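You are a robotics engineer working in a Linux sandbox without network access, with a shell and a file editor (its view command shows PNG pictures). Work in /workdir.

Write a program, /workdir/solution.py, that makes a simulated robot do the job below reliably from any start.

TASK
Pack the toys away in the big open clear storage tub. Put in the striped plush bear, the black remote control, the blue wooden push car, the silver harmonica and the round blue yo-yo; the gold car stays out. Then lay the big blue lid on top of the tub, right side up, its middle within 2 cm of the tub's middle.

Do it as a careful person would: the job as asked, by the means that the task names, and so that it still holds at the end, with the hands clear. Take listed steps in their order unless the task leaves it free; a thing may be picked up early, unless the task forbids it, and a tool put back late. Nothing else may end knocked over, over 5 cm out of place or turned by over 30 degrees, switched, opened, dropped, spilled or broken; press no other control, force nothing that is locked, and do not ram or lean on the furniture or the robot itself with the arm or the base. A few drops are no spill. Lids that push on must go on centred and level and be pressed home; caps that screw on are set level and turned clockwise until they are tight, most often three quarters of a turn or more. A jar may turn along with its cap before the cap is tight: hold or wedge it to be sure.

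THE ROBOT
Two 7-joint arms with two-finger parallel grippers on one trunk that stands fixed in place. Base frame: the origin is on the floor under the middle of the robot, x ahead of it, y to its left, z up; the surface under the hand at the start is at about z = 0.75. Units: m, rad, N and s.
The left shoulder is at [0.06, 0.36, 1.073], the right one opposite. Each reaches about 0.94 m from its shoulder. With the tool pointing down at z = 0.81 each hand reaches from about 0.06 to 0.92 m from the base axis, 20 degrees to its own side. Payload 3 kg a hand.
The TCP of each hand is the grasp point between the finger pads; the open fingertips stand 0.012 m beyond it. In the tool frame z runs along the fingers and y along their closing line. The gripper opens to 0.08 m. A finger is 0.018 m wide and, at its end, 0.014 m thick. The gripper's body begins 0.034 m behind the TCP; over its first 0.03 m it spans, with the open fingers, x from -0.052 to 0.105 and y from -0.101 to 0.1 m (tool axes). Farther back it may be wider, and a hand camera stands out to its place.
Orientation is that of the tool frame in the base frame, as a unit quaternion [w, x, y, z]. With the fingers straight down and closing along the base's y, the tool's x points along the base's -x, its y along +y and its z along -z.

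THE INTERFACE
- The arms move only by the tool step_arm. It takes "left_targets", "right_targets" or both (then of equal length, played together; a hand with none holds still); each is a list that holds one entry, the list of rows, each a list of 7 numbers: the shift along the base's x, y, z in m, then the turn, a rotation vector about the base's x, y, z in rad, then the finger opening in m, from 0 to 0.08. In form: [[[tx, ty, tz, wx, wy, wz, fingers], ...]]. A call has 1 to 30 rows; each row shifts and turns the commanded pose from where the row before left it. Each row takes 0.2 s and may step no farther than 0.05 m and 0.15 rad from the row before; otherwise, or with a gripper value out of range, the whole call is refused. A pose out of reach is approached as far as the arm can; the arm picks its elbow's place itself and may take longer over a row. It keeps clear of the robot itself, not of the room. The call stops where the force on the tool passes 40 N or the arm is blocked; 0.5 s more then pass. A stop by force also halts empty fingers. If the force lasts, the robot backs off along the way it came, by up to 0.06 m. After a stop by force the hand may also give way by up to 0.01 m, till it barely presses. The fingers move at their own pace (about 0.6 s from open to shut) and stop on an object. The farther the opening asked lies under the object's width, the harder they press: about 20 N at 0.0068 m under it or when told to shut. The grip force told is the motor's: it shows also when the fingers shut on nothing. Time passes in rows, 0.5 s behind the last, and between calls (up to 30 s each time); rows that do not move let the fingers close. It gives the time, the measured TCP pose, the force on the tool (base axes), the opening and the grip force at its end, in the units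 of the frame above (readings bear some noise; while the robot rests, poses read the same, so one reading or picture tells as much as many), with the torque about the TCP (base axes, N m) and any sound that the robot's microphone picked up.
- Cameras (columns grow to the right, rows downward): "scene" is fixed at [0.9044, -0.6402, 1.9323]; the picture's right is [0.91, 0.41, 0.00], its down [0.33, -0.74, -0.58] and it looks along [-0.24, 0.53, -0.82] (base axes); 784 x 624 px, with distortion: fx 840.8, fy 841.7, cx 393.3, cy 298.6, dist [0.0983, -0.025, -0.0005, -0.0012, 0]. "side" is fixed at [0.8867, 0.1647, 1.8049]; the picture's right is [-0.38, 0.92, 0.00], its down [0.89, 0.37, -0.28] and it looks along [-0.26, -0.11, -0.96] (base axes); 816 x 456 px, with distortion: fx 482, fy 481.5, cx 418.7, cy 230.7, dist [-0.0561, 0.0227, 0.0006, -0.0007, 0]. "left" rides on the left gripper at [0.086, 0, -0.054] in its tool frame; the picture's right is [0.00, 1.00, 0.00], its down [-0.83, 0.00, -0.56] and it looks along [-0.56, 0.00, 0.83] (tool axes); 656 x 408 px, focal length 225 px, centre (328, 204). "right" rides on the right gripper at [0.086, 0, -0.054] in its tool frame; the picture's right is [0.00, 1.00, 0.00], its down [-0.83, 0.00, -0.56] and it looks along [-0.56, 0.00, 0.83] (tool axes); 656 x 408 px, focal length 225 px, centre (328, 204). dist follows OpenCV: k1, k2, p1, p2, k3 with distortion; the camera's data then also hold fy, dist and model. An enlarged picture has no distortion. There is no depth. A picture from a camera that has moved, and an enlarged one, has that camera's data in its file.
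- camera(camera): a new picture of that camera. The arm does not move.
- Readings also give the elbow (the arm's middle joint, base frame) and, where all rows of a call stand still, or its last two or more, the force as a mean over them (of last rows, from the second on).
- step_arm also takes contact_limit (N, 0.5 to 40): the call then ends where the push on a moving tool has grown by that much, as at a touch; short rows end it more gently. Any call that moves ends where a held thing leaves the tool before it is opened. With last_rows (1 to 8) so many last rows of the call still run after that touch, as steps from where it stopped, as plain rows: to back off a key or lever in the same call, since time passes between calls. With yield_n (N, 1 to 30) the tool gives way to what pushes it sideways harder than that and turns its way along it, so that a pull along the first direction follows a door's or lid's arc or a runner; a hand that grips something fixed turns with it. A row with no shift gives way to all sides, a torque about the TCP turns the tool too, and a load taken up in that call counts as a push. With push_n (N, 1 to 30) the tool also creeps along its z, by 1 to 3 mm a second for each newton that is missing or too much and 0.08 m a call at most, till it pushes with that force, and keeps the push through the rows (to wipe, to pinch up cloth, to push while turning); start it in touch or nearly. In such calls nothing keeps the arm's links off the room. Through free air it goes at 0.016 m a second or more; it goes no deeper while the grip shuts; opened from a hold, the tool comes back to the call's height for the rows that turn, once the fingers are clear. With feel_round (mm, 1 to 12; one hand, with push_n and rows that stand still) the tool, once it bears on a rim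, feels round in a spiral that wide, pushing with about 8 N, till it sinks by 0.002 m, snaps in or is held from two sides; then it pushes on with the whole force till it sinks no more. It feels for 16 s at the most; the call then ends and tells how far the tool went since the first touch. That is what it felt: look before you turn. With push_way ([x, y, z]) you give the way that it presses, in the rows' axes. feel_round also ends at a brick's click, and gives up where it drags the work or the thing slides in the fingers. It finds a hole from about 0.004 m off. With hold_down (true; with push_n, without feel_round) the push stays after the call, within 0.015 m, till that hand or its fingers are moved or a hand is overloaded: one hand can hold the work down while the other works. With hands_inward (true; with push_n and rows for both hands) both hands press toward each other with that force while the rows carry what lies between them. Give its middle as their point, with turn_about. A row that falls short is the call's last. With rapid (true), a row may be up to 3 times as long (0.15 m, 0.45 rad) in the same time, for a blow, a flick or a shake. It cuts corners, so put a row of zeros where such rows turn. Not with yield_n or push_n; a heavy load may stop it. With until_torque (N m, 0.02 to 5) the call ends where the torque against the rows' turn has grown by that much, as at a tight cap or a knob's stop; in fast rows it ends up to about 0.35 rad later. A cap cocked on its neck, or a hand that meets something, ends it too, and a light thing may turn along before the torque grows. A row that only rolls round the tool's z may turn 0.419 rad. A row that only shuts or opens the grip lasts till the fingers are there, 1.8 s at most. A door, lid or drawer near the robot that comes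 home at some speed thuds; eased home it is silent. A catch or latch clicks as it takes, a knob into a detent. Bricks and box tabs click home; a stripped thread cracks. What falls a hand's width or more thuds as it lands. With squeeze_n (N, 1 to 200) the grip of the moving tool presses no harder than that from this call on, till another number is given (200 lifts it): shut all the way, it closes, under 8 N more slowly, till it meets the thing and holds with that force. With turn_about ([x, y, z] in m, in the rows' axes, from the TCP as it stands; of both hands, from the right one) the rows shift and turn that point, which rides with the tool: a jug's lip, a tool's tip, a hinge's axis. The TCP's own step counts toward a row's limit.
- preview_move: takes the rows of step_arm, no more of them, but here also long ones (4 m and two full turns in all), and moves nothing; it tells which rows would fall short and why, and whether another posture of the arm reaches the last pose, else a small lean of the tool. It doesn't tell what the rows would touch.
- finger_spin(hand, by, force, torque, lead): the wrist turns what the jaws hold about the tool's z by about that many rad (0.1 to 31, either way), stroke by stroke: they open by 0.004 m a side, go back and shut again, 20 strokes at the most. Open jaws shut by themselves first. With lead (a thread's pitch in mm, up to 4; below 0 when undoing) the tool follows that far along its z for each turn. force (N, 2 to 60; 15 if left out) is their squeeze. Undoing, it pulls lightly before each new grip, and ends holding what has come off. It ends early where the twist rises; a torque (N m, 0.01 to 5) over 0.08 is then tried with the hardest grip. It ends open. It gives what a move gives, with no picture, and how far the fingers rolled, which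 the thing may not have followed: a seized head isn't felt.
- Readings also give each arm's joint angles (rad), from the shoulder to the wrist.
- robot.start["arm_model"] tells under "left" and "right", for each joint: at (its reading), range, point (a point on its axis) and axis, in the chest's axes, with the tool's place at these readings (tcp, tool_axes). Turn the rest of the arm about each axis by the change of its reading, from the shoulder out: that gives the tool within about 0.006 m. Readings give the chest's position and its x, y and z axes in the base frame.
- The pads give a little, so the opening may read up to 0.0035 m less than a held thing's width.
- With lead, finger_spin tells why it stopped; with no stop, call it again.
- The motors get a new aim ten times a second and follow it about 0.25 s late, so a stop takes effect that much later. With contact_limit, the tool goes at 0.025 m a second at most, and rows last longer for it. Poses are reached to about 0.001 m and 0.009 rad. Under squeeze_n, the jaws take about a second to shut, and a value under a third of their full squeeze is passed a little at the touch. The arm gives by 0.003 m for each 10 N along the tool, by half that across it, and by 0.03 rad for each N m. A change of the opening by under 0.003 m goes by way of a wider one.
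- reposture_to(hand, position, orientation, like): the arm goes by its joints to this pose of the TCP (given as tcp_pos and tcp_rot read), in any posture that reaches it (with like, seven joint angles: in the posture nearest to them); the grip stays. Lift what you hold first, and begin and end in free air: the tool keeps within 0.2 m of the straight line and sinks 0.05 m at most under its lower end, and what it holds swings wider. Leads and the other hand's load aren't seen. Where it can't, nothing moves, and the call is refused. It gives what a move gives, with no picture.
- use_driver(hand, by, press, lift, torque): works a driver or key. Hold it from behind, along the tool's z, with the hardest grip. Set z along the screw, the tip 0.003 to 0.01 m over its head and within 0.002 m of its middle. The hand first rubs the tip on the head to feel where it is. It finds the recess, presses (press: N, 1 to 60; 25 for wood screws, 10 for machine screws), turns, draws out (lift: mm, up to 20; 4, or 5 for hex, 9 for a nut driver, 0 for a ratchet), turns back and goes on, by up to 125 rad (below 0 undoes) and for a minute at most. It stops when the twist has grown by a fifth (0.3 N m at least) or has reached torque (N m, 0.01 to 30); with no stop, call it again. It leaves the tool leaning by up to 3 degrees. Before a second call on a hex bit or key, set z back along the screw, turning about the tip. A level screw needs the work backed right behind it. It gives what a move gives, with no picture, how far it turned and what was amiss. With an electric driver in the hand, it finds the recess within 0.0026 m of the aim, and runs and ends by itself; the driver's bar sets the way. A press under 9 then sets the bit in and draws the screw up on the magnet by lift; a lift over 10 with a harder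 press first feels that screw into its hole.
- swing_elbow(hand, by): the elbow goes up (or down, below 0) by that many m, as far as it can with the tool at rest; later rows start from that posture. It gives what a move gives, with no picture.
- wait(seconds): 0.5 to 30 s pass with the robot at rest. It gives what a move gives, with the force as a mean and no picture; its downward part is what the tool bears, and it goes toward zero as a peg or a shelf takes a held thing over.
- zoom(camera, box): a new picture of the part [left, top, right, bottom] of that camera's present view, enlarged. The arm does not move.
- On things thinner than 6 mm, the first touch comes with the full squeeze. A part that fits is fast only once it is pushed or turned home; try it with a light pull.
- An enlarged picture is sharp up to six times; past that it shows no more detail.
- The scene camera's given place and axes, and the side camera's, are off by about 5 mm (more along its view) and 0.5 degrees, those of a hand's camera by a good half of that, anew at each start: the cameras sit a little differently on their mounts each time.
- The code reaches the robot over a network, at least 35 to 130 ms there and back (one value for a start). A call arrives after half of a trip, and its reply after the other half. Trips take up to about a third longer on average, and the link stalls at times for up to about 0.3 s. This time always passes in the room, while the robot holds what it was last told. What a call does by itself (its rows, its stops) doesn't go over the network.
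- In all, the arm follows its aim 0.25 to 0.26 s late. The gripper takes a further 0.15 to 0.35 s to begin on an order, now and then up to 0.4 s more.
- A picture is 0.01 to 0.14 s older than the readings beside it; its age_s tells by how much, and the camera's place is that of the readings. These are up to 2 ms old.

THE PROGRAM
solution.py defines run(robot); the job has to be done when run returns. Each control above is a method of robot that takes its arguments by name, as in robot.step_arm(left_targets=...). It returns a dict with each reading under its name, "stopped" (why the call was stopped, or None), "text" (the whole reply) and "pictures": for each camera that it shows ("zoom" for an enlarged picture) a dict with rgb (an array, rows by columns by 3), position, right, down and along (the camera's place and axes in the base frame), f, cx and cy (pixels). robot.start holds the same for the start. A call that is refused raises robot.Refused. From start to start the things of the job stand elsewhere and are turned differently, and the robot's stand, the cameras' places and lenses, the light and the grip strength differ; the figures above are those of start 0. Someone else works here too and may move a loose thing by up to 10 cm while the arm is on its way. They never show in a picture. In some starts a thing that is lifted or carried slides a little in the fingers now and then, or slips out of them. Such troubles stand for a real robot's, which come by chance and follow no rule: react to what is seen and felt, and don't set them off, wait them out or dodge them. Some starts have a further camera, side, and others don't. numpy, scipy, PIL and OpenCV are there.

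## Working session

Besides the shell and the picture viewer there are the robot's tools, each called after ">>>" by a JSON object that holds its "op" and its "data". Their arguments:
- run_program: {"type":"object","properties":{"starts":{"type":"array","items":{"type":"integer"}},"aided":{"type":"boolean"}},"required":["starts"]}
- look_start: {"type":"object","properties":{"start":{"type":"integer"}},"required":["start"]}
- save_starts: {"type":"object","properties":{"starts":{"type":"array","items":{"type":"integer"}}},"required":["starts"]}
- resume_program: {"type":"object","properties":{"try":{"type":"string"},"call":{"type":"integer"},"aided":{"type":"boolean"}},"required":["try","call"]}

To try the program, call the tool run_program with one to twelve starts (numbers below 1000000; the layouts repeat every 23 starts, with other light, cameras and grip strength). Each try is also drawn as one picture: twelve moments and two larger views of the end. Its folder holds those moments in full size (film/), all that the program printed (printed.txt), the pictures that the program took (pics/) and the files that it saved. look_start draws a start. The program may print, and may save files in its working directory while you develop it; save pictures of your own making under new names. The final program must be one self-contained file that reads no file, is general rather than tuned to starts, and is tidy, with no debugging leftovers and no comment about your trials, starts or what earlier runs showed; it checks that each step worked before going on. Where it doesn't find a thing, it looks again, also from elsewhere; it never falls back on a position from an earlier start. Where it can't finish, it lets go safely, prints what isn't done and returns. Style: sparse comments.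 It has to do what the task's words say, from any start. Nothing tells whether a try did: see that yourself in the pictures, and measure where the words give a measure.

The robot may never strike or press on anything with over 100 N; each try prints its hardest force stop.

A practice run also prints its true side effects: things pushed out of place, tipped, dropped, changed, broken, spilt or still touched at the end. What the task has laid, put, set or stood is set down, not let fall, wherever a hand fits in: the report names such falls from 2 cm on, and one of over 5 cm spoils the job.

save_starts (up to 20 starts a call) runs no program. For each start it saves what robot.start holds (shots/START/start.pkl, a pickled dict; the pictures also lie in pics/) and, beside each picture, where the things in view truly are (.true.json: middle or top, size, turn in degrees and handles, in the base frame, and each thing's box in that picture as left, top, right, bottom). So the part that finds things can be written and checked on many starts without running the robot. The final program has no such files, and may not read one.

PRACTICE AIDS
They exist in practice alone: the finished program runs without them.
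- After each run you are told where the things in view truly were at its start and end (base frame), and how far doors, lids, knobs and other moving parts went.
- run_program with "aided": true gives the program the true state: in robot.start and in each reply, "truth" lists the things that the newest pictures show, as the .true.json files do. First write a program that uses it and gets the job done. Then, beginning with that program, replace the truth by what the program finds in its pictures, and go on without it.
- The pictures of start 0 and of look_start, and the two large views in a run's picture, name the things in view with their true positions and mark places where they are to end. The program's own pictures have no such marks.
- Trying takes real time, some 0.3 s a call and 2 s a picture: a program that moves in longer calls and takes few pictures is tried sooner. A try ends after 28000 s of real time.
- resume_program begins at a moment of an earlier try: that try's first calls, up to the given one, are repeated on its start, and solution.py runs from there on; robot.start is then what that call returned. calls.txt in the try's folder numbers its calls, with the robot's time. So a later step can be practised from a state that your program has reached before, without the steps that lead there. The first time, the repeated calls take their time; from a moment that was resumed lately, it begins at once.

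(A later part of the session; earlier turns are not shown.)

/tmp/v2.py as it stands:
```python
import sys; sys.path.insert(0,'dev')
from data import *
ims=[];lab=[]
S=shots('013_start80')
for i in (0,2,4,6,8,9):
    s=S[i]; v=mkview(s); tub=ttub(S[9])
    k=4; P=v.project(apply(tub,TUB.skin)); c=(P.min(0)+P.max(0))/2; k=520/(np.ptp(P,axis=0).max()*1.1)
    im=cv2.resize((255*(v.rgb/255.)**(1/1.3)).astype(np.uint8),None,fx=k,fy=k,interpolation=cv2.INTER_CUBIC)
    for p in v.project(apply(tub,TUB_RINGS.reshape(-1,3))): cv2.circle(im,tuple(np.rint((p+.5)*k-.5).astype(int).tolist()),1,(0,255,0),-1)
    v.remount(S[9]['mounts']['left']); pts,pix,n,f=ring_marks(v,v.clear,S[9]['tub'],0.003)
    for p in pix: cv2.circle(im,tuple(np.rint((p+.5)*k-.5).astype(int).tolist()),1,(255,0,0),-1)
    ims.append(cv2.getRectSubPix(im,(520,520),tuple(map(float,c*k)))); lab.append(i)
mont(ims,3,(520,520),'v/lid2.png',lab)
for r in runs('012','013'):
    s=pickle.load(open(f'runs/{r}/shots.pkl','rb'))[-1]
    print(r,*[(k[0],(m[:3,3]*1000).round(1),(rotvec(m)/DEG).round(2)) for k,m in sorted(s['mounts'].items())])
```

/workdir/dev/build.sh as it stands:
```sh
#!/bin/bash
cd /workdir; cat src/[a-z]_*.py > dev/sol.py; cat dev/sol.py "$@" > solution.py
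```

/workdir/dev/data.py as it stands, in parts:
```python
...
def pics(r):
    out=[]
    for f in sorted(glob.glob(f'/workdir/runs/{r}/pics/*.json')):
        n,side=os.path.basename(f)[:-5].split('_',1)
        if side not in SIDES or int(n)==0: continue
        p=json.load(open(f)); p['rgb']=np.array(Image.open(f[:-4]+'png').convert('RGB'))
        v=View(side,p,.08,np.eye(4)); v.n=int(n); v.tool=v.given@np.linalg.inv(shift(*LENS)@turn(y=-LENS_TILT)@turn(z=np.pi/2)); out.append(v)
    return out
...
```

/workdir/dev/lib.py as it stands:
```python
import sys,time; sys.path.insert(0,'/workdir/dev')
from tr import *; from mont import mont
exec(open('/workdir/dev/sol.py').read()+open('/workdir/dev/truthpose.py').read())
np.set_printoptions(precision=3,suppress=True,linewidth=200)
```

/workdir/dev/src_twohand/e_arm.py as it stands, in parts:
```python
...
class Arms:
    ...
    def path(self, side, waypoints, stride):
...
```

```bash
cd /workdir; dev/build.sh; cp solution.py dev/v2.py; tail -14 solution.py; md5sum solution.py
```

```text
        world.put(LID, Sighting(LID_SHAPE, world.tub @ seat))
        world.track_tub([world.shoot(other)])


def run(robot):
    job = Job(robot)
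    try:
        job.work()
    except (GiveUp, robot.Refused) as trouble:
        job.recover()
        print(f"Stopped, because {trouble}. Not in place:", ", ".join(item.name for item in job.undone()))
    for side in SIDES:
        with suppress(Halt):
            job.arms.park(side)
83c55473e16aa0f172353ab6881d8df1  solution.py
```

>>> {"op": "run_program", "data": {"starts": [300,301,302,303,304,305,306,307,308,309,310,311]}}

```text
start 300: the program ran to its end; ended at 487 s after 208 calls; force stops 0; side effects: none; picture: runs/037_start300/film.png
truly, at the start (base frame, m): striped plush bear middle [0.607, -0.128, 0.78]; clear storage tub middle [0.524, 0.132, 0.804], turned -168.0 degrees; blue wooden push car middle [0.939, 0.319, 0.785], turned -37.0 degrees; black remote control middle [0.817, -0.159, 0.765], turned -94.0 degrees; yo-yo middle [0.902, 0.171, 0.768], turned -148.0 degrees; harmonica middle [0.723, 0.02, 0.76], turned 86.0 degrees; blue tub lid middle [0.378, -0.19, 0.757], turned -90.0 degrees; battery middle [0.61, 0.385, 0.761], turned 3.0 degrees; battery middle [0.61, 0.42, 0.761], turned 0.0 degrees; white battery tray middle [0.61, 0.42, 0.757], turned -90.0 degrees; battery middle [0.61, 0.455, 0.761], turned -3.0 degrees; left car door middle [0.728, -0.397, 0.779], turned to 0.0 degrees (shut 0.0, open 60.0); rear axle middle [0.671, -0.432, 0.765], turned to -0.0 degrees (shut 0.0, open 360.0); gold toy car middle [0.723, -0.431, 0.781], turned -89.0 degrees
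truly, at the end (base frame, m): striped plush bear middle [0.459, 0.116, 0.785]; clear storage tub middle [0.524, 0.132, 0.804], turned -168.0 degrees; blue wooden push car middle [0.57, 0.151, 0.789], turned 100.0 degrees; black remote control middle [0.521, 0.168, 0.769], turned -79.0 degrees; yo-yo middle [0.521, 0.074, 0.772], turned 139.0 degrees; harmonica middle [0.52, 0.175, 0.796], turned 102.0 degrees; blue tub lid middle [0.524, 0.132, 0.857], turned -78.0 degrees; sponge middle [0.6, 0.595, 0.766]; plastic cup middle [0.725, 0.62, 0.8], turned -90.0 degrees; battery middle [0.61, 0.455, 0.761], turned -3.0 degrees; battery middle [0.61, 0.42, 0.761], turned 0.0 degrees; white battery tray middle [0.61, 0.42, 0.757], turned -90.0 degrees; small steel screwdriver middle [0.698, -0.535, 0.754], turned -149.0 degrees; rear axle middle [0.671, -0.432, 0.765], turned to -0.0 degrees (shut 0.0, open 360.0); right car door middle [0.729, -0.464, 0.779], turned to 0.0 degrees (shut 0.0, open 60.0); battery middle [0.61, 0.385, 0.761], turned 3.0 degrees
truly, parts that move: left car door turns from 0 (shut) to 60 (open) degrees: 0 at the start, 0 to 0 on the way, 0 at the end; rear axle turns from 0 (shut) to 360 (open) degrees: -0 at the start, -0 to -0 on the way, -0 at the end; left front wheel turns from 0 (shut) to 360 (open) degrees: 0 at the start, 0 to 0 on the way, 0 at the end; orange forward key slides from 0 (shut) to 2 (open) mm: -0 at the start, -0 to -0 on the way, -0 at the end; kitchen scale tare button slides from 0 (shut) to 2 (open) mm: -0 at the start, -0 to -0 on the way, -0 at the end; right car door turns from 0 (shut) to 60 (open) degrees: 0 at the start, 0 to 0 on the way, 0 at the end; black reverse key slides from 0 (shut) to 2 (open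) mm: -0 at the start, -0 to -0 on the way, -0 at the end; surface spray bottle trigger turns from 0 (shut) to 20 (open) degrees: -0 at the start, -0 to -0 on the way, -0 at the end

start 301: the program ran to its end; ended at 429 s after 186 calls; force stops 0; side effects: none; picture: runs/037_start301/film.png
truly, at the start (base frame, m): striped plush bear middle [0.601, -0.147, 0.78]; clear storage tub middle [0.49, 0.112, 0.804], turned -90.0 degrees; blue wooden push car middle [0.583, 0.287, 0.785], turned 173.0 degrees; black remote control middle [0.696, -0.261, 0.765], turned 154.0 degrees; yo-yo middle [0.67, 0.163, 0.768], turned -131.0 degrees; harmonica middle [0.679, 0.059, 0.76], turned -82.0 degrees; blue tub lid middle [0.37, -0.208, 0.757], turned -90.0 degrees; black reverse key middle [0.704, -0.249, 0.766], slid to -0.0 (shut 0.0, open 0.002); orange forward key middle [0.732, -0.261, 0.767], slid to -0.0 (shut 0.0, open 0.002); rear push car wheels middle [0.621, 0.282, 0.766], turned to 0.0 degrees (shut 0.0, open 360.0); front push car wheels middle [0.545, 0.292, 0.766], turned to 0.0 degrees (shut 0.0, open 360.0); left car door middle [0.72, -0.416, 0.779], turned to 0.0 degrees (shut 0.0, open 60.0); battery middle [0.56, 0.435, 0.761], turned 3.0 degrees; left front wheel middle [0.767, -0.412, 0.765], turned to 0.0 degrees (shut 0.0, open 360.0); gold toy car middle [0.715, -0.449, 0.781], turned -89.0 degrees; rear axle middle [0.663, -0.45, 0.765], turned to -0.0 degrees (shut 0.0, open 360.0)
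truly, at the end (base frame, m): striped plush bear middle [0.504, 0.052, 0.785]; clear storage tub middle [0.491, 0.118, 0.804], turned -90.0 degrees; blue wooden push car middle [0.496, 0.176, 0.789], turned 1.0 degrees; black remote control middle [0.521, 0.119, 0.769], turned 180.0 degrees; yo-yo middle [0.429, 0.108, 0.772], turned 39.0 degrees; harmonica middle [0.526, 0.121, 0.795], turned 0.0 degrees; blue tub lid middle [0.491, 0.117, 0.857], turned -90.0 degrees; sponge middle [0.55, 0.645, 0.766]; plastic cup middle [0.675, 0.67, 0.8], turned -90.0 degrees; battery middle [0.56, 0.505, 0.761], turned -3.0 degrees; battery middle [0.56, 0.47, 0.761], turned 0.0 degrees; white battery tray middle [0.56, 0.47, 0.757], turned -90.0 degrees; battery middle [0.56, 0.435, 0.761], turned 3.0 degrees; surface spray bottle trigger middle [0.844, 0.67, 0.93], turned to -0.0 degrees (shut 0.0, open 20.0); rear axle middle [0.663, -0.45, 0.765], turned to -0.0 degrees (shut 0.0, open 360.0); small steel screwdriver middle [0.69, -0.553, 0.754], turned -149.0 degrees
truly, parts that move: black reverse key slides from 0 (shut) to 2 (open) mm: -0 at the start, -0 to -0 on the way, -0 at the end; orange forward key slides from 0 (shut) to 2 (open) mm: -0 at the start, -0 to -0 on the way, -0 at the end; rear push car wheels turns from 0 (shut) to 360 (open) degrees: 0 at the start, -13.8 to 0 on the way, -13.8 at the end; front push car wheels turns from 0 (shut) to 360 (open) degrees: 0 at the start, -6.4 to 5.4 on the way, 3.5 at the end; left car door turns from 0 (shut) to 60 (open) degrees: 0 at the start, 0 to 0 on the way, 0 at the end; left front wheel turns from 0 (shut) to 360 (open) degrees: 0 at the start, 0 to 0 on the way, 0 at the end; rear axle turns from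 0 (shut) to 360 (open) degrees: -0 at the start, -0 to -0 on the way, -0 at the end; clear pencil case lid turns from 0 (shut) to 110 (open) degrees: 134.7 at the start, 134.7 to 134.7 on the way, 134.7 at the end

start 302: the program ran to its end; ended at 410 s after 180 calls; force stops 0; side effects: none; picture: runs/037_start302/film.png
truly, at the start (base frame, m): striped plush bear middle [0.715, -0.239, 0.78]; clear storage tub middle [0.567, 0.218, 0.804], turned -142.0 degrees; blue wooden push car middle [0.864, 0.319, 0.785], turned -51.0 degrees; black remote control middle [0.725, -0.071, 0.765], turned 92.0 degrees; yo-yo middle [0.88, 0.033, 0.768], turned 162.0 degrees; harmonica middle [0.837, -0.095, 0.76], turned -87.0 degrees; blue tub lid middle [0.42, -0.184, 0.757], turned -90.0 degrees; left car door middle [0.77, -0.391, 0.779], turned to 0.0 degrees (shut 0.0, open 60.0); orange forward key middle [0.742, -0.104, 0.767], slid to -0.0 (shut 0.0, open 0.002); battery middle [0.61, 0.435, 0.761], turned 3.0 degrees; rear axle middle [0.713, -0.425, 0.765], turned to -0.0 degrees (shut 0.0, open 360.0); gold toy car middle [0.765, -0.424, 0.781], turned -89.0 degrees; battery middle [0.61, 0.47, 0.761], turned 0.0 degrees; white battery tray middle [0.61, 0.47, 0.757], turned -90.0 degrees; left front wheel middle [0.817, -0.387, 0.765], turned to 0.0 degrees (shut 0.0, open 360.0); right car door middle [0.771, -0.458, 0.779], turned to 0.0 degrees (shut 0.0, open 60.0)
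truly, at the end (base frame, m): striped plush bear middle [0.604, 0.169, 0.784]; clear storage tub middle [0.566, 0.221, 0.804], turned -142.0 degrees; blue wooden push car middle [0.524, 0.253, 0.789], turned -143.0 degrees; black remote control middle [0.536, 0.203, 0.769], turned 38.0 degrees; yo-yo middle [0.61, 0.249, 0.772], turned -137.0 degrees; harmonica middle [0.531, 0.197, 0.795], turned -141.0 degrees; blue tub lid middle [0.566, 0.221, 0.857], turned -52.0 degrees; sponge middle [0.6, 0.645, 0.766]; battery middle [0.61, 0.505, 0.761], turned -3.0 degrees; battery middle [0.61, 0.47, 0.761], turned 0.0 degrees; plastic cup middle [0.725, 0.67, 0.8], turned -90.0 degrees; white battery tray middle [0.61, 0.47, 0.757], turned -90.0 degrees; battery middle [0.61, 0.435, 0.761], turned 3.0 degrees; surface spray bottle trigger middle [0.894, 0.67, 0.93], turned to -0.0 degrees (shut 0.0, open 20.0); rear axle middle [0.713, -0.425, 0.765], turned to -0.0 degrees (shut 0.0, open 360.0); small steel screwdriver middle [0.741, -0.529, 0.754], turned -149.0 degrees
truly, parts that move: left car door turns from 0 (shut) to 60 (open) degrees: 0 at the start, 0 to 0 on the way, 0 at the end; orange forward key slides from 0 (shut) to 2 (open) mm: -0 at the start, -0 to -0 on the way, -0 at the end; rear axle turns from 0 (shut) to 360 (open) degrees: -0 at the start, -0 to -0 on the way, -0 at the end; left front wheel turns from 0 (shut) to 360 (open) degrees: 0 at the start, 0 to 0 on the way, 0 at the end; right car door turns from 0 (shut) to 60 (open) degrees: 0 at the start, 0 to 0 on the way, 0 at the end; rear push car wheels turns from 0 (shut) to 360 (open) degrees: 0 at the start, -8.1 to 5.8 on the way, 5.3 at the end; front push car wheels turns from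 0 (shut) to 360 (open) degrees: 0 at the start, -5.3 to 12.6 on the way, 12.2 at the end; kitchen scale tare button slides from 0 (shut) to 2 (open) mm: -0 at the start, -0 to -0 on the way, -0 at the end

start 303: the program ran to its end; ended at 446 s after 187 calls; force stops 0; side effects: none; picture: runs/037_start303/film.png
truly, at the start (base frame, m): striped plush bear middle [0.641, -0.208, 0.78]; clear storage tub middle [0.473, 0.134, 0.804], turned 76.0 degrees; blue wooden push car middle [0.737, 0.199, 0.785], turned 168.0 degrees; black remote control middle [0.858, -0.032, 0.765], turned -159.0 degrees; yo-yo middle [0.713, 0.036, 0.768], turned 165.0 degrees; harmonica middle [0.854, 0.082, 0.76], turned 149.0 degrees; blue tub lid middle [0.404, -0.19, 0.757], turned -90.0 degrees; left car door middle [0.754, -0.398, 0.779], turned to 0.0 degrees (shut 0.0, open 60.0); clear pencil case middle [0.867, -0.186, 0.76], turned -90.0 degrees; rear axle middle [0.697, -0.432, 0.765], turned to -0.0 degrees (shut 0.0, open 360.0); gold toy car middle [0.749, -0.431, 0.781], turned -89.0 degrees; left front wheel middle [0.801, -0.394, 0.765], turned to 0.0 degrees (shut 0.0, open 360.0); clear pencil case lid middle [0.931, -0.186, 0.791], turned to 134.7 degrees (shut 0.0, open 110.0); right car door middle [0.755, -0.465, 0.779], turned to 0.0 degrees (shut 0.0, open 60.0); front push car wheels middle [0.7, 0.207, 0.766], turned to 0.0 degrees (shut 0.0, open 360.0); battery middle [0.56, 0.385, 0.761], turned 3.0 degrees
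truly, at the end (base frame, m): striped plush bear middle [0.456, 0.074, 0.785]; clear storage tub middle [0.476, 0.14, 0.804], turned 76.0 degrees; blue wooden push car middle [0.495, 0.197, 0.789], turned -16.0 degrees; black remote control middle [0.505, 0.135, 0.769], turned 166.0 degrees; yo-yo middle [0.414, 0.148, 0.772], turned -28.0 degrees; harmonica middle [0.506, 0.134, 0.795], turned 165.0 degrees; blue tub lid middle [0.476, 0.14, 0.857], turned -103.0 degrees; sponge middle [0.55, 0.595, 0.766]; plastic cup middle [0.675, 0.62, 0.8], turned -90.0 degrees; battery middle [0.56, 0.455, 0.761], turned -3.0 degrees; surface spray bottle trigger middle [0.844, 0.62, 0.93], turned to -0.0 degrees (shut 0.0, open 20.0); battery middle [0.56, 0.42, 0.761], turned 0.0 degrees; white battery tray middle [0.56, 0.42, 0.757], turned -90.0 degrees; battery middle [0.56, 0.385, 0.761], turned 3.0 degrees; rear axle middle [0.697, -0.432, 0.765], turned to -0.0 degrees (shut 0.0, open 360.0); small steel screwdriver middle [0.724, -0.535, 0.754], turned -149.0 degrees
truly, parts that move: left car door turns from 0 (shut) to 60 (open) degrees: 0 at the start, 0 to 0 on the way, 0 at the end; rear axle turns from 0 (shut) to 360 (open) degrees: -0 at the start, -0 to -0 on the way, -0 at the end; left front wheel turns from 0 (shut) to 360 (open) degrees: 0 at the start, 0 to 0 on the way, 0 at the end; clear pencil case lid turns from 0 (shut) to 110 (open) degrees: 134.7 at the start, 134.7 to 134.7 on the way, 134.7 at the end; right car door turns from 0 (shut) to 60 (open) degrees: 0 at the start, 0 to 0 on the way, 0 at the end; front push car wheels turns from 0 (shut) to 360 (open) degrees: 0 at the start, -6.3 to 0 on the way, -5.3 at the end; rear push car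 wheels turns from 0 (shut) to 360 (open) degrees: 0 at the start, -5.8 to 0 on the way, -5.3 at the end; kitchen scale tare button slides from 0 (shut) to 2 (open) mm: -0 at the start, -0 to -0 on the way, -0 at the end

start 304: the program ran to its end; ended at 361 s after 158 calls; force stops 0; side effects: none; picture: runs/037_start304/film.png
truly, at the start (base frame, m): striped plush bear middle [0.647, -0.083, 0.78]; clear storage tub middle [0.513, 0.163, 0.804], turned -4.0 degrees; blue wooden push car middle [0.777, 0.265, 0.785], turned -119.0 degrees; black remote control middle [0.643, -0.251, 0.765], turned -85.0 degrees; yo-yo middle [0.774, 0.149, 0.768], turned 30.0 degrees; harmonica middle [0.83, 0.037, 0.76], turned -58.0 degrees; blue tub lid middle [0.414, -0.19, 0.757], turned -90.0 degrees; orange forward key middle [0.625, -0.22, 0.767], slid to -0.0 (shut 0.0, open 0.002); black reverse key middle [0.629, -0.25, 0.766], slid to -0.0 (shut 0.0, open 0.002); battery middle [0.56, 0.385, 0.761], turned 3.0 degrees; battery middle [0.56, 0.42, 0.761], turned 0.0 degrees; white battery tray middle [0.56, 0.42, 0.757], turned -90.0 degrees
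truly, at the end (base frame, m): striped plush bear middle [0.511, 0.096, 0.786]; clear storage tub middle [0.513, 0.163, 0.804], turned -4.0 degrees; blue wooden push car middle [0.506, 0.213, 0.789], turned 175.0 degrees; black remote control middle [0.481, 0.17, 0.769], turned -3.0 degrees; yo-yo middle [0.577, 0.149, 0.772], turned -158.0 degrees; harmonica middle [0.47, 0.173, 0.796], turned 177.0 degrees; blue tub lid middle [0.513, 0.173, 0.865], turned -95.0 degrees; sponge middle [0.55, 0.595, 0.766]; plastic cup middle [0.675, 0.62, 0.8], turned -90.0 degrees; battery middle [0.56, 0.455, 0.761], turned -3.0 degrees; surface spray bottle trigger middle [0.844, 0.62, 0.93], turned to -0.0 degrees (shut 0.0, open 20.0); battery middle [0.56, 0.42, 0.761], turned 0.0 degrees; white battery tray middle [0.56, 0.42, 0.757], turned -90.0 degrees; battery middle [0.56, 0.385, 0.761], turned 3.0 degrees; rear axle middle [0.708, -0.432, 0.765], turned to -0.0 degrees (shut 0.0, open 360.0); small steel screwdriver middle [0.735, -0.535, 0.754], turned -149.0 degrees
truly, parts that move: orange forward key slides from 0 (shut) to 2 (open) mm: -0 at the start, -0 to -0 on the way, -0 at the end; black reverse key slides from 0 (shut) to 2 (open) mm: -0 at the start, -0 to -0 on the way, -0 at the end; front push car wheels turns from 0 (shut) to 360 (open) degrees: 0 at the start, -1.2 to 0 on the way, -0.7 at the end; rear axle turns from 0 (shut) to 360 (open) degrees: -0 at the start, -0 to -0 on the way, -0 at the end; kitchen scale tare button slides from 0 (shut) to 2 (open) mm: -0 at the start, -0 to -0 on the way, -0 at the end; rear push car wheels turns from 0 (shut) to 360 (open) degrees: 0 at the start, -9 to 0 on the way, -8.9 at the end; left car door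 turns from 0 (shut) to 60 (open) degrees: 0 at the start, 0 to 0 on the way, 0 at the end; clear pencil case lid turns from 0 (shut) to 110 (open) degrees: 134.7 at the start, 134.7 to 134.7 on the way, 134.7 at the end

start 305: the program ran to its end; ended at 516 s after 218 calls; force stops 0; side effects: none; picture: runs/037_start305/film.png
truly, at the start (base frame, m): striped plush bear middle [0.601, -0.128, 0.78]; clear storage tub middle [0.47, 0.224, 0.804], turned -83.0 degrees; blue wooden push car middle [0.718, 0.311, 0.785], turned 81.0 degrees; black remote control middle [0.74, -0.226, 0.765], turned 79.0 degrees; yo-yo middle [0.867, 0.026, 0.768], turned -90.0 degrees; harmonica middle [0.713, 0.006, 0.76], turned 92.0 degrees; blue tub lid middle [0.337, -0.14, 0.757], turned -90.0 degrees; left car door middle [0.687, -0.348, 0.779], turned to 0.0 degrees (shut 0.0, open 60.0); battery middle [0.56, 0.435, 0.761], turned 3.0 degrees; rear push car wheels middle [0.712, 0.273, 0.766], turned to 0.0 degrees (shut 0.0, open 360.0); front push car wheels middle [0.724, 0.348, 0.766], turned to 0.0 degrees (shut 0.0, open 360.0); battery middle [0.56, 0.47, 0.761], turned 0.0 degrees; gold toy car middle [0.682, -0.381, 0.781], turned -89.0 degrees; white battery tray middle [0.56, 0.47, 0.757], turned -90.0 degrees; rear axle middle [0.63, -0.382, 0.765], turned to -0.0 degrees (shut 0.0, open 360.0); left front wheel middle [0.734, -0.344, 0.765], turned to 0.0 degrees (shut 0.0, open 360.0)
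truly, at the end (base frame, m): striped plush bear middle [0.402, 0.218, 0.785]; clear storage tub middle [0.471, 0.226, 0.804], turned -83.0 degrees; blue wooden push car middle [0.521, 0.221, 0.789], turned -83.0 degrees; black remote control middle [0.468, 0.201, 0.769], turned 97.0 degrees; yo-yo middle [0.461, 0.29, 0.772], turned 10.0 degrees; harmonica middle [0.475, 0.187, 0.795], turned 97.0 degrees; blue tub lid middle [0.471, 0.225, 0.857], turned -82.0 degrees; sponge middle [0.55, 0.645, 0.766]; plastic cup middle [0.675, 0.67, 0.8], turned -90.0 degrees; battery middle [0.56, 0.505, 0.761], turned -3.0 degrees; battery middle [0.56, 0.47, 0.761], turned 0.0 degrees; white battery tray middle [0.56, 0.47, 0.757], turned -90.0 degrees; battery middle [0.56, 0.435, 0.761], turned 3.0 degrees; surface spray bottle trigger middle [0.844, 0.67, 0.93], turned to -0.0 degrees (shut 0.0, open 20.0); small steel screwdriver middle [0.657, -0.485, 0.754], turned -149.0 degrees; right car door middle [0.688, -0.415, 0.779], turned to 0.0 degrees (shut 0.0, open 60.0)
truly, parts that move: left car door turns from 0 (shut) to 60 (open) degrees: 0 at the start, 0 to 0 on the way, 0 at the end; rear push car wheels turns from 0 (shut) to 360 (open) degrees: 0 at the start, -4.1 to 6.8 on the way, 6.8 at the end; front push car wheels turns from 0 (shut) to 360 (open) degrees: 0 at the start, -3.6 to 9.3 on the way, 9.3 at the end; rear axle turns from 0 (shut) to 360 (open) degrees: -0 at the start, -0 to -0 on the way, -0 at the end; left front wheel turns from 0 (shut) to 360 (open) degrees: 0 at the start, 0 to 0 on the way, 0 at the end; right car door turns from 0 (shut) to 60 (open) degrees: 0 at the start, 0 to 0 on the way, 0 at the end; right front wheel turns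 from 0 (shut) to 360 (open) degrees: 0 at the start, 0 to 0 on the way, 0 at the end; clear pencil case lid turns from 0 (shut) to 110 (open) degrees: 134.7 at the start, 134.7 to 134.7 on the way, 134.7 at the end

start 306: the program ran to its end; ended at 411 s after 182 calls; force stops 0; side effects: none; picture: runs/037_start306/film.png
truly, at the start (base frame, m): striped plush bear middle [0.641, -0.214, 0.78]; clear storage tub middle [0.57, 0.151, 0.804], turned 86.0 degrees; blue wooden push car middle [0.742, 0.348, 0.785], turned -33.0 degrees; black remote control middle [0.771, -0.181, 0.765], turned -108.0 degrees; yo-yo middle [0.884, 0.127, 0.768], turned 110.0 degrees; harmonica middle [0.884, 0.028, 0.76], turned 141.0 degrees; blue tub lid middle [0.401, -0.14, 0.757], turned -90.0 degrees; battery middle [0.56, 0.435, 0.761], turned 3.0 degrees; rear push car wheels middle [0.71, 0.369, 0.766], turned to 0.0 degrees (shut 0.0, open 360.0); battery middle [0.56, 0.47, 0.761], turned 0.0 degrees; white battery tray middle [0.56, 0.47, 0.757], turned -90.0 degrees; rear axle middle [0.694, -0.382, 0.765], turned to -0.0 degrees (shut 0.0, open 360.0); battery middle [0.56, 0.505, 0.761], turned -3.0 degrees; front push car wheels middle [0.774, 0.327, 0.766], turned to 0.0 degrees (shut 0.0, open 360.0); kitchen scale tare button middle [0.729, 0.47, 0.769], slid to -0.0 (shut 0.0, open 0.002); black reverse key middle [0.758, -0.175, 0.766], slid to -0.0 (shut 0.0, open 0.002)
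truly, at the end (base frame, m): striped plush bear middle [0.502, 0.16, 0.784]; clear storage tub middle [0.57, 0.152, 0.804], turned 86.0 degrees; blue wooden push car middle [0.616, 0.159, 0.789], turned 85.0 degrees; black remote control middle [0.574, 0.185, 0.769], turned -94.0 degrees; yo-yo middle [0.556, 0.099, 0.772], turned 50.0 degrees; harmonica middle [0.575, 0.196, 0.796], turned -93.0 degrees; blue tub lid middle [0.57, 0.152, 0.857], turned -93.0 degrees; sponge middle [0.55, 0.645, 0.766]; plastic cup middle [0.675, 0.67, 0.8], turned -90.0 degrees; battery middle [0.56, 0.505, 0.761], turned -3.0 degrees; battery middle [0.56, 0.47, 0.761], turned 0.0 degrees; white battery tray middle [0.56, 0.47, 0.757], turned -90.0 degrees; battery middle [0.56, 0.435, 0.761], turned 3.0 degrees; surface spray bottle trigger middle [0.844, 0.67, 0.93], turned to -0.0 degrees (shut 0.0, open 20.0); kitchen scale tare button middle [0.729, 0.47, 0.769], slid to -0.0 (shut 0.0, open 0.002); small steel screwdriver middle [0.721, -0.485, 0.754], turned -149.0 degrees
truly, parts that move: rear push car wheels turns from 0 (shut) to 360 (open) degrees: 0 at the start, -12.1 to 0 on the way, -12.1 at the end; rear axle turns from 0 (shut) to 360 (open) degrees: -0 at the start, -0 to -0 on the way, -0 at the end; front push car wheels turns from 0 (shut) to 360 (open) degrees: 0 at the start, -4.9 to 0 on the way, -4.9 at the end; kitchen scale tare button slides from 0 (shut) to 2 (open) mm: -0 at the start, -0 to -0 on the way, -0 at the end; black reverse key slides from 0 (shut) to 2 (open) mm: -0 at the start, -0 to -0 on the way, -0 at the end; left car door turns from 0 (shut) to 60 (open) degrees: 0 at the start, 0 to 0 on the way, 0 at the end; right car door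 turns from 0 (shut) to 60 (open) degrees: 0 at the start, 0 to 0 on the way, 0 at the end; orange forward key slides from 0 (shut) to 2 (open) mm: -0 at the start, -0 to -0 on the way, -0 at the end

start 307: the program ran to its end; ended at 447 s after 189 calls; force stops 0; side effects: none; picture: runs/037_start307/film.png
truly, at the start (base frame, m): striped plush bear middle [0.591, -0.215, 0.78]; clear storage tub middle [0.49, 0.226, 0.804], turned -90.0 degrees; blue wooden push car middle [0.847, 0.36, 0.785], turned -32.0 degrees; black remote control middle [0.758, -0.196, 0.765], turned 4.0 degrees; yo-yo middle [0.862, 0.082, 0.768], turned 140.0 degrees; harmonica middle [0.678, 0.052, 0.76], turned 108.0 degrees; blue tub lid middle [0.37, -0.094, 0.757], turned -90.0 degrees; battery middle [0.56, 0.435, 0.761], turned 3.0 degrees; battery middle [0.56, 0.47, 0.761], turned 0.0 degrees
truly, at the end (base frame, m): striped plush bear middle [0.43, 0.222, 0.784]; clear storage tub middle [0.491, 0.226, 0.804], turned -90.0 degrees; blue wooden push car middle [0.542, 0.237, 0.789], turned 88.0 degrees; black remote control middle [0.495, 0.259, 0.769], turned 90.0 degrees; yo-yo middle [0.489, 0.16, 0.772], turned 70.0 degrees; harmonica middle [0.5, 0.275, 0.796], turned 89.0 degrees; blue tub lid middle [0.491, 0.226, 0.857], turned -91.0 degrees; sponge middle [0.55, 0.645, 0.766]; plastic cup middle [0.675, 0.67, 0.8], turned -90.0 degrees; battery middle [0.56, 0.505, 0.761], turned -3.0 degrees; battery middle [0.56, 0.47, 0.761], turned 0.0 degrees; white battery tray middle [0.56, 0.47, 0.757], turned -90.0 degrees; battery middle [0.56, 0.435, 0.761], turned 3.0 degrees; surface spray bottle trigger middle [0.844, 0.67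, 0.93], turned to -0.0 degrees (shut 0.0, open 20.0); kitchen scale tare button middle [0.729, 0.47, 0.769], slid to -0.0 (shut 0.0, open 0.002); small steel screwdriver middle [0.691, -0.44, 0.754], turned -149.0 degrees
truly, parts that move: rear axle turns from 0 (shut) to 360 (open) degrees: -0 at the start, -0 to -0 on the way, -0 at the end; left car door turns from 0 (shut) to 60 (open) degrees: 0 at the start, 0 to 0 on the way, 0 at the end; right car door turns from 0 (shut) to 60 (open) degrees: 0 at the start, 0 to 0 on the way, 0 at the end; left front wheel turns from 0 (shut) to 360 (open) degrees: 0 at the start, 0 to 0 on the way, 0 at the end; orange forward key slides from 0 (shut) to 2 (open) mm: -0 at the start, -0 to -0 on the way, -0 at the end; black reverse key slides from 0 (shut) to 2 (open) mm: -0 at the start, -0 to -0 on the way, -0 at the end; clear pencil case lid turns from 0 (shut) to 110 (open) degrees: 134.7 at the start, 134.7 to 134.7 on the way, 134.7 at the end; rear push car wheels turns from 0 (shut) to 360 (open) degrees: 0 at the start, -6 to 0 on the way, -6 at the end

start 308: the program ran to its end; ended at 387 s after 163 calls; force stops 0; side effects: none; picture: runs/037_start308/film.png
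truly, at the start (base frame, m): striped plush bear middle [0.675, -0.039, 0.78]; clear storage tub middle [0.453, 0.13, 0.804], turned -90.0 degrees; blue wooden push car middle [0.676, 0.138, 0.785], turned 18.0 degrees; black remote control middle [0.651, -0.29, 0.765], turned -177.0 degrees; yo-yo middle [0.791, 0.268, 0.768], turned -146.0 degrees; harmonica middle [0.835, 0.084, 0.76], turned -133.0 degrees; blue tub lid middle [0.333, -0.19, 0.757], turned -90.0 degrees; rear push car wheels middle [0.64, 0.126, 0.766], turned to -0.0 degrees (shut 0.0, open 360.0); front push car wheels middle [0.712, 0.15, 0.766], turned to -0.0 degrees (shut 0.0, open 360.0); battery middle [0.56, 0.385, 0.761], turned 3.0 degrees; battery middle [0.56, 0.42, 0.761], turned 0.0 degrees; white battery tray middle [0.56, 0.42, 0.757], turned -90.0 degrees; black reverse key middle [0.652, -0.275, 0.766], slid to -0.0 (shut 0.0, open 0.002); orange forward key middle [0.683, -0.272, 0.767], slid to -0.0 (shut 0.0, open 0.002); kitchen scale tare button middle [0.729, 0.42, 0.769], slid to -0.0 (shut 0.0, open 0.002); battery middle [0.56, 0.455, 0.761], turned -3.0 degrees
truly, at the end (base frame, m): striped plush bear middle [0.455, 0.063, 0.786]; clear storage tub middle [0.452, 0.131, 0.804], turned -90.0 degrees; blue wooden push car middle [0.44, 0.19, 0.789], turned 5.0 degrees; black remote control middle [0.421, 0.136, 0.769], turned -1.0 degrees; yo-yo middle [0.523, 0.133, 0.772], turned 36.0 degrees; harmonica middle [0.424, 0.131, 0.795], turned 2.0 degrees; blue tub lid middle [0.449, 0.135, 0.865], turned -88.0 degrees; sponge middle [0.55, 0.595, 0.766]; plastic cup middle [0.675, 0.62, 0.8], turned -90.0 degrees; battery middle [0.56, 0.455, 0.761], turned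 -3.0 degrees; small steel screwdriver middle [0.654, -0.535, 0.754], turned -149.0 degrees; battery middle [0.56, 0.42, 0.761], turned 0.0 degrees; right car door middle [0.685, -0.465, 0.779], turned to 0.0 degrees (shut 0.0, open 60.0); rear axle middle [0.627, -0.432, 0.765], turned to -0.0 degrees (shut 0.0, open 360.0); white battery tray middle [0.56, 0.42, 0.757], turned -90.0 degrees; gold toy car middle [0.679, -0.431, 0.781], turned -89.0 degrees
truly, parts that move: rear push car wheels turns from 0 (shut) to 360 (open) degrees: -0 at the start, -1 to 24.3 on the way, 23.9 at the end; front push car wheels turns from 0 (shut) to 360 (open) degrees: -0 at the start, -0.4 to 18.8 on the way, 17.2 at the end; black reverse key slides from 0 (shut) to 2 (open) mm: -0 at the start, -0 to -0 on the way, -0 at the end; orange forward key slides from 0 (shut) to 2 (open) mm: -0 at the start, -0 to -0 on the way, -0 at the end; kitchen scale tare button slides from 0 (shut) to 2 (open) mm: -0 at the start, -0 to -0 on the way, -0 at the end; rear axle turns from 0 (shut) to 360 (open) degrees: -0 at the start, -0 to -0 on the way, -0 at the end; left car door turns from 0 (shut) to 60 (open) degrees: 0 at the start, 0 to 0 on the way, 0 at the end; clear pencil case lid turns from 0 (shut) to 110 (open) degrees: 134.7 at the start, 134.7 to 134.7 on the way, 134.7 at the end

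start 309: the program ran to its end; ended at 436 s after 178 calls; force stops 0; side effects: none; picture: runs/037_start309/film.png
truly, at the start (base frame, m): striped plush bear middle [0.593, -0.158, 0.78]; clear storage tub middle [0.525, 0.224, 0.804], turned 124.0 degrees; blue wooden push car middle [0.932, 0.156, 0.785], turned 108.0 degrees; black remote control middle [0.805, -0.13, 0.765], turned -145.0 degrees; yo-yo middle [0.791, 0.248, 0.768], turned 71.0 degrees; harmonica middle [0.832, 0.085, 0.76], turned 45.0 degrees; blue tub lid middle [0.383, -0.14, 0.757], turned -90.0 degrees; left car door middle [0.733, -0.348, 0.779], turned to 0.0 degrees (shut 0.0, open 60.0); rear axle middle [0.676, -0.382, 0.765], turned to -0.0 degrees (shut 0.0, open 360.0); gold toy car middle [0.728, -0.381, 0.781], turned -89.0 degrees; right car door middle [0.734, -0.415, 0.779], turned to 0.0 degrees (shut 0.0, open 60.0); battery middle [0.61, 0.435, 0.761], turned 3.0 degrees; left front wheel middle [0.78, -0.344, 0.765], turned to 0.0 degrees (shut 0.0, open 360.0); battery middle [0.61, 0.47, 0.761], turned 0.0 degrees; black reverse key middle [0.799, -0.117, 0.766], slid to -0.0 (shut 0.0, open 0.002); white battery tray middle [0.61, 0.47, 0.757], turned -90.0 degrees
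truly, at the end (base frame, m): striped plush bear middle [0.47, 0.185, 0.786]; clear storage tub middle [0.525, 0.225, 0.804], turned 124.0 degrees; blue wooden push car middle [0.569, 0.257, 0.789], turned 128.0 degrees; black remote control middle [0.509, 0.257, 0.769], turned -56.0 degrees; yo-yo middle [0.549, 0.164, 0.772], turned 9.0 degrees; harmonica middle [0.508, 0.258, 0.795], turned 126.0 degrees; blue tub lid middle [0.524, 0.225, 0.857], turned -55.0 degrees; sponge middle [0.6, 0.645, 0.766]; battery middle [0.61, 0.505, 0.761], turned -3.0 degrees; battery middle [0.61, 0.47, 0.761], turned 0.0 degrees; plastic cup middle [0.725, 0.67, 0.8], turned -90.0 degrees; white battery tray middle [0.61, 0.47, 0.757], turned -90.0 degrees; battery middle [0.61, 0.435, 0.761], turned 3.0 degrees; small steel screwdriver middle [0.703, -0.485, 0.754], turned -149.0 degrees; surface spray bottle trigger middle [0.894, 0.67, 0.93], turned to -0.0 degrees (shut 0.0, open 20.0); right car door middle [0.734, -0.415, 0.779], turned to 0.0 degrees (shut 0.0, open 60.0)
truly, parts that move: left car door turns from 0 (shut) to 60 (open) degrees: 0 at the start, 0 to 0 on the way, 0 at the end; rear axle turns from 0 (shut) to 360 (open) degrees: -0 at the start, -0 to -0 on the way, -0 at the end; right car door turns from 0 (shut) to 60 (open) degrees: 0 at the start, 0 to 0 on the way, 0 at the end; left front wheel turns from 0 (shut) to 360 (open) degrees: 0 at the start, 0 to 0 on the way, 0 at the end; black reverse key slides from 0 (shut) to 2 (open) mm: -0 at the start, -0 to -0 on the way, -0 at the end; kitchen scale tare button slides from 0 (shut) to 2 (open) mm: -0 at the start, -0 to -0 on the way, -0 at the end; orange forward key slides from 0 (shut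) to 2 (open) mm: -0 at the start, -0 to -0 on the way, -0 at the end; front push car wheels turns from 0 (shut) to 360 (open) degrees: 0 at the start, -32.3 to 0 on the way, -25.9 at the end

start 310: the program ran to its end; ended at 477 s after 199 calls; force stops 0; side effects: none; picture: runs/037_start310/film.png
truly, at the start (base frame, m): striped plush bear middle [0.609, -0.372, 0.78]; clear storage tub middle [0.486, 0.017, 0.804], turned 16.0 degrees; blue wooden push car middle [0.621, 0.271, 0.785], turned -50.0 degrees; black remote control middle [0.737, -0.197, 0.765], turned 44.0 degrees; yo-yo middle [0.779, 0.081, 0.768], turned 19.0 degrees; harmonica middle [0.859, 0.01, 0.76], turned -6.0 degrees; blue tub lid middle [0.37, -0.275, 0.757], turned -90.0 degrees; front push car wheels middle [0.646, 0.242, 0.766], turned to -0.0 degrees (shut 0.0, open 360.0); rear push car wheels middle [0.596, 0.3, 0.766], turned to -0.0 degrees (shut 0.0, open 360.0); battery middle [0.56, 0.385, 0.761], turned 3.0 degrees; battery middle [0.56, 0.42, 0.761], turned 0.0 degrees; white battery tray middle [0.56, 0.42, 0.757], turned -90.0 degrees; orange forward key middle [0.724, -0.231, 0.767], slid to -0.0 (shut 0.0, open 0.002)
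truly, at the end (base frame, m): striped plush bear middle [0.464, 0.083, 0.785]; clear storage tub middle [0.485, 0.017, 0.804], turned 16.0 degrees; blue wooden push car middle [0.487, -0.041, 0.789], turned -167.0 degrees; black remote control middle [0.461, 0.008, 0.769], turned 15.0 degrees; yo-yo middle [0.544, 0.05, 0.772], turned -171.0 degrees; harmonica middle [0.45, 0.005, 0.795], turned -164.0 degrees; blue tub lid middle [0.485, 0.018, 0.857], turned -75.0 degrees; sponge middle [0.55, 0.595, 0.766]; plastic cup middle [0.675, 0.62, 0.8], turned -90.0 degrees; battery middle [0.56, 0.455, 0.761], turned -3.0 degrees; rear axle middle [0.663, -0.516, 0.765], turned to -0.0 degrees (shut 0.0, open 360.0); surface spray bottle trigger middle [0.844, 0.62, 0.93], turned to -0.0 degrees (shut 0.0, open 20.0); right car door middle [0.721, -0.549, 0.779], turned to 0.0 degrees (shut 0.0, open 60.0); battery middle [0.56, 0.42, 0.761], turned 0.0 degrees; gold toy car middle [0.715, -0.515, 0.781], turned -89.0 degrees; white battery tray middle [0.56, 0.42, 0.757], turned -90.0 degrees
truly, parts that move: front push car wheels turns from 0 (shut) to 360 (open) degrees: -0 at the start, -0 to 7.7 on the way, 5.7 at the end; rear push car wheels turns from 0 (shut) to 360 (open) degrees: -0 at the start, -0 to 4.2 on the way, 0.6 at the end; orange forward key slides from 0 (shut) to 2 (open) mm: -0 at the start, -0 to -0 on the way, -0 at the end; black reverse key slides from 0 (shut) to 2 (open) mm: -0 at the start, -0 to -0 on the way, -0 at the end; kitchen scale tare button slides from 0 (shut) to 2 (open) mm: -0 at the start, -0 to -0 on the way, -0 at the end; clear pencil case lid turns from 0 (shut) to 110 (open) degrees: 134.7 at the start, 134.7 to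 134.7 on the way, 134.7 at the end; left car door turns from 0 (shut) to 60 (open) degrees: 0 at the start, 0 to 0 on the way, 0 at the end; rear axle turns from 0 (shut) to 360 (open) degrees: -0 at the start, -0 to -0 on the way, -0 at the end

start 311: the program ran to its end; ended at 413 s after 174 calls; force stops 0; side effects: none; picture: runs/037_start311/film.png
truly, at the start (base frame, m): striped plush bear middle [0.666, -0.042, 0.78]; clear storage tub middle [0.565, 0.298, 0.804], turned -88.0 degrees; blue wooden push car middle [0.823, 0.409, 0.785], turned 92.0 degrees; black remote control middle [0.823, -0.047, 0.765], turned -55.0 degrees; yo-yo middle [0.803, 0.07, 0.768], turned 51.0 degrees; harmonica middle [0.731, 0.117, 0.76], turned -88.0 degrees; blue tub lid middle [0.42, -0.037, 0.757], turned -90.0 degrees; left car door middle [0.77, -0.244, 0.779], turned to 0.0 degrees (shut 0.0, open 60.0); rear axle middle [0.713, -0.279, 0.765], turned to -0.0 degrees (shut 0.0, open 360.0); gold toy car middle [0.765, -0.278, 0.781], turned -89.0 degrees; right car door middle [0.771, -0.311, 0.779], turned to 0.0 degrees (shut 0.0, open 60.0); orange forward key middle [0.791, -0.029, 0.767], slid to -0.0 (shut 0.0, open 0.002); black reverse key middle [0.81, -0.053, 0.766], slid to -0.0 (shut 0.0, open 0.002); left front wheel middle [0.817, -0.241, 0.765], turned to 0.0 degrees (shut 0.0, open 360.0); battery middle [0.61, 0.485, 0.761], turned 3.0 degrees; battery middle [0.61, 0.52, 0.761], turned 0.0 degrees
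truly, at the end (base frame, m): striped plush bear middle [0.497, 0.292, 0.785]; clear storage tub middle [0.565, 0.298, 0.804], turned -88.0 degrees; blue wooden push car middle [0.621, 0.31, 0.789], turned 92.0 degrees; black remote control middle [0.566, 0.324, 0.769], turned -90.0 degrees; yo-yo middle [0.567, 0.226, 0.772], turned -81.0 degrees; harmonica middle [0.563, 0.334, 0.795], turned -88.0 degrees; blue tub lid middle [0.565, 0.298, 0.857], turned -88.0 degrees; battery middle [0.61, 0.555, 0.761], turned -3.0 degrees; sponge middle [0.6, 0.695, 0.766]; battery middle [0.61, 0.52, 0.761], turned 0.0 degrees; white battery tray middle [0.61, 0.52, 0.757], turned -90.0 degrees; battery middle [0.61, 0.485, 0.761], turned 3.0 degrees; plastic cup middle [0.725, 0.72, 0.8], turned -90.0 degrees; front push car wheels middle [0.62, 0.348, 0.77], turned to -2.9 degrees (shut 0.0, open 360.0); kitchen scale tare button middle [0.779, 0.52, 0.769], slid to -0.0 (shut 0.0, open 0.002); surface spray bottle trigger middle [0.894, 0.72, 0.93], turned to -0.0 degrees (shut 0.0, open 20.0)
truly, parts that move: left car door turns from 0 (shut) to 60 (open) degrees: 0 at the start, 0 to 0 on the way, 0 at the end; rear axle turns from 0 (shut) to 360 (open) degrees: -0 at the start, -0 to -0 on the way, -0 at the end; right car door turns from 0 (shut) to 60 (open) degrees: 0 at the start, 0 to 0 on the way, 0 at the end; orange forward key slides from 0 (shut) to 2 (open) mm: -0 at the start, -0 to -0 on the way, -0 at the end; black reverse key slides from 0 (shut) to 2 (open) mm: -0 at the start, -0 to -0 on the way, -0 at the end; left front wheel turns from 0 (shut) to 360 (open) degrees: 0 at the start, 0 to 0 on the way, 0 at the end; rear push car wheels turns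 from 0 (shut) to 360 (open) degrees: 0 at the start, -2.1 to 0 on the way, -2.1 at the end; right front wheel turns from 0 (shut) to 360 (open) degrees: 0 at the start, 0 to 0 on the way, 0 at the end
```

```bash
cd /workdir; wc -c runs/037_*/printed.txt | tail -1; tail -28 runs/037_start304/calls.txt | tr '\n' '|'; python - <<'E'
import sys; sys.path.insert(0,'/workdir/dev')
from data import *
for r in ('037_start304','037_start308'):
    P=pics(r); print(len(P)); 
    for i,v in list(enumerate(P))[-10:]: print(i,v.n,v.side,v.tool[:3,3].round(3))
E
```

```text
0 total
131 310.3 s step_arm|132 310.3 s camera|133 312.7 s step_arm|134 312.8 s camera|135 317.0 s step_arm|136 322.0 s step_arm|137 322.0 s camera|138 323.0 s step_arm|139 327.7 s step_arm|140 327.8 s camera|141 329.0 s step_arm|142 335.5 s step_arm|143 338.5 s step_arm|144 338.6 s camera|145 339.6 s step_arm|146 339.7 s camera|147 340.7 s step_arm|148 340.8 s camera|149 342.4 s step_arm|150 343.4 s step_arm|151 345.6 s step_arm|152 345.6 s camera|153 351.0 s step_arm|154 355.0 s step_arm|155 355.0 s camera|156 357.2 s step_arm|157 357.3 s camera|158 361.3 s step_arm|47
37 161 left [0.537 0.086 0.973]
38 163 left [0.584 0.197 0.972]
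39 166 right [ 0.415 -0.309  0.864]
40 170 right [ 0.414 -0.31   0.766]
41 174 left [0.5   0.355 1.054]
42 176 left [0.5   0.355 1.054]
43 178 left [0.5   0.355 1.054]
44 183 left [0.5   0.355 1.054]
45 186 left [0.539 0.095 1.03 ]
46 188 left [0.585 0.205 1.03 ]
47
37 164 left [0.467 0.052 0.973]
38 167 left [0.528 0.156 0.973]
39 172 right [ 0.453 -0.191  0.864]
40 176 right [ 0.454 -0.188  0.766]
41 180 left [0.439 0.323 1.052]
42 182 left [0.439 0.323 1.052]
43 184 left [0.439 0.323 1.052]
44 189 left [0.439 0.323 1.052]
45 192 left [0.467 0.06  1.029]
46 194 left [0.525 0.165 1.029]
```

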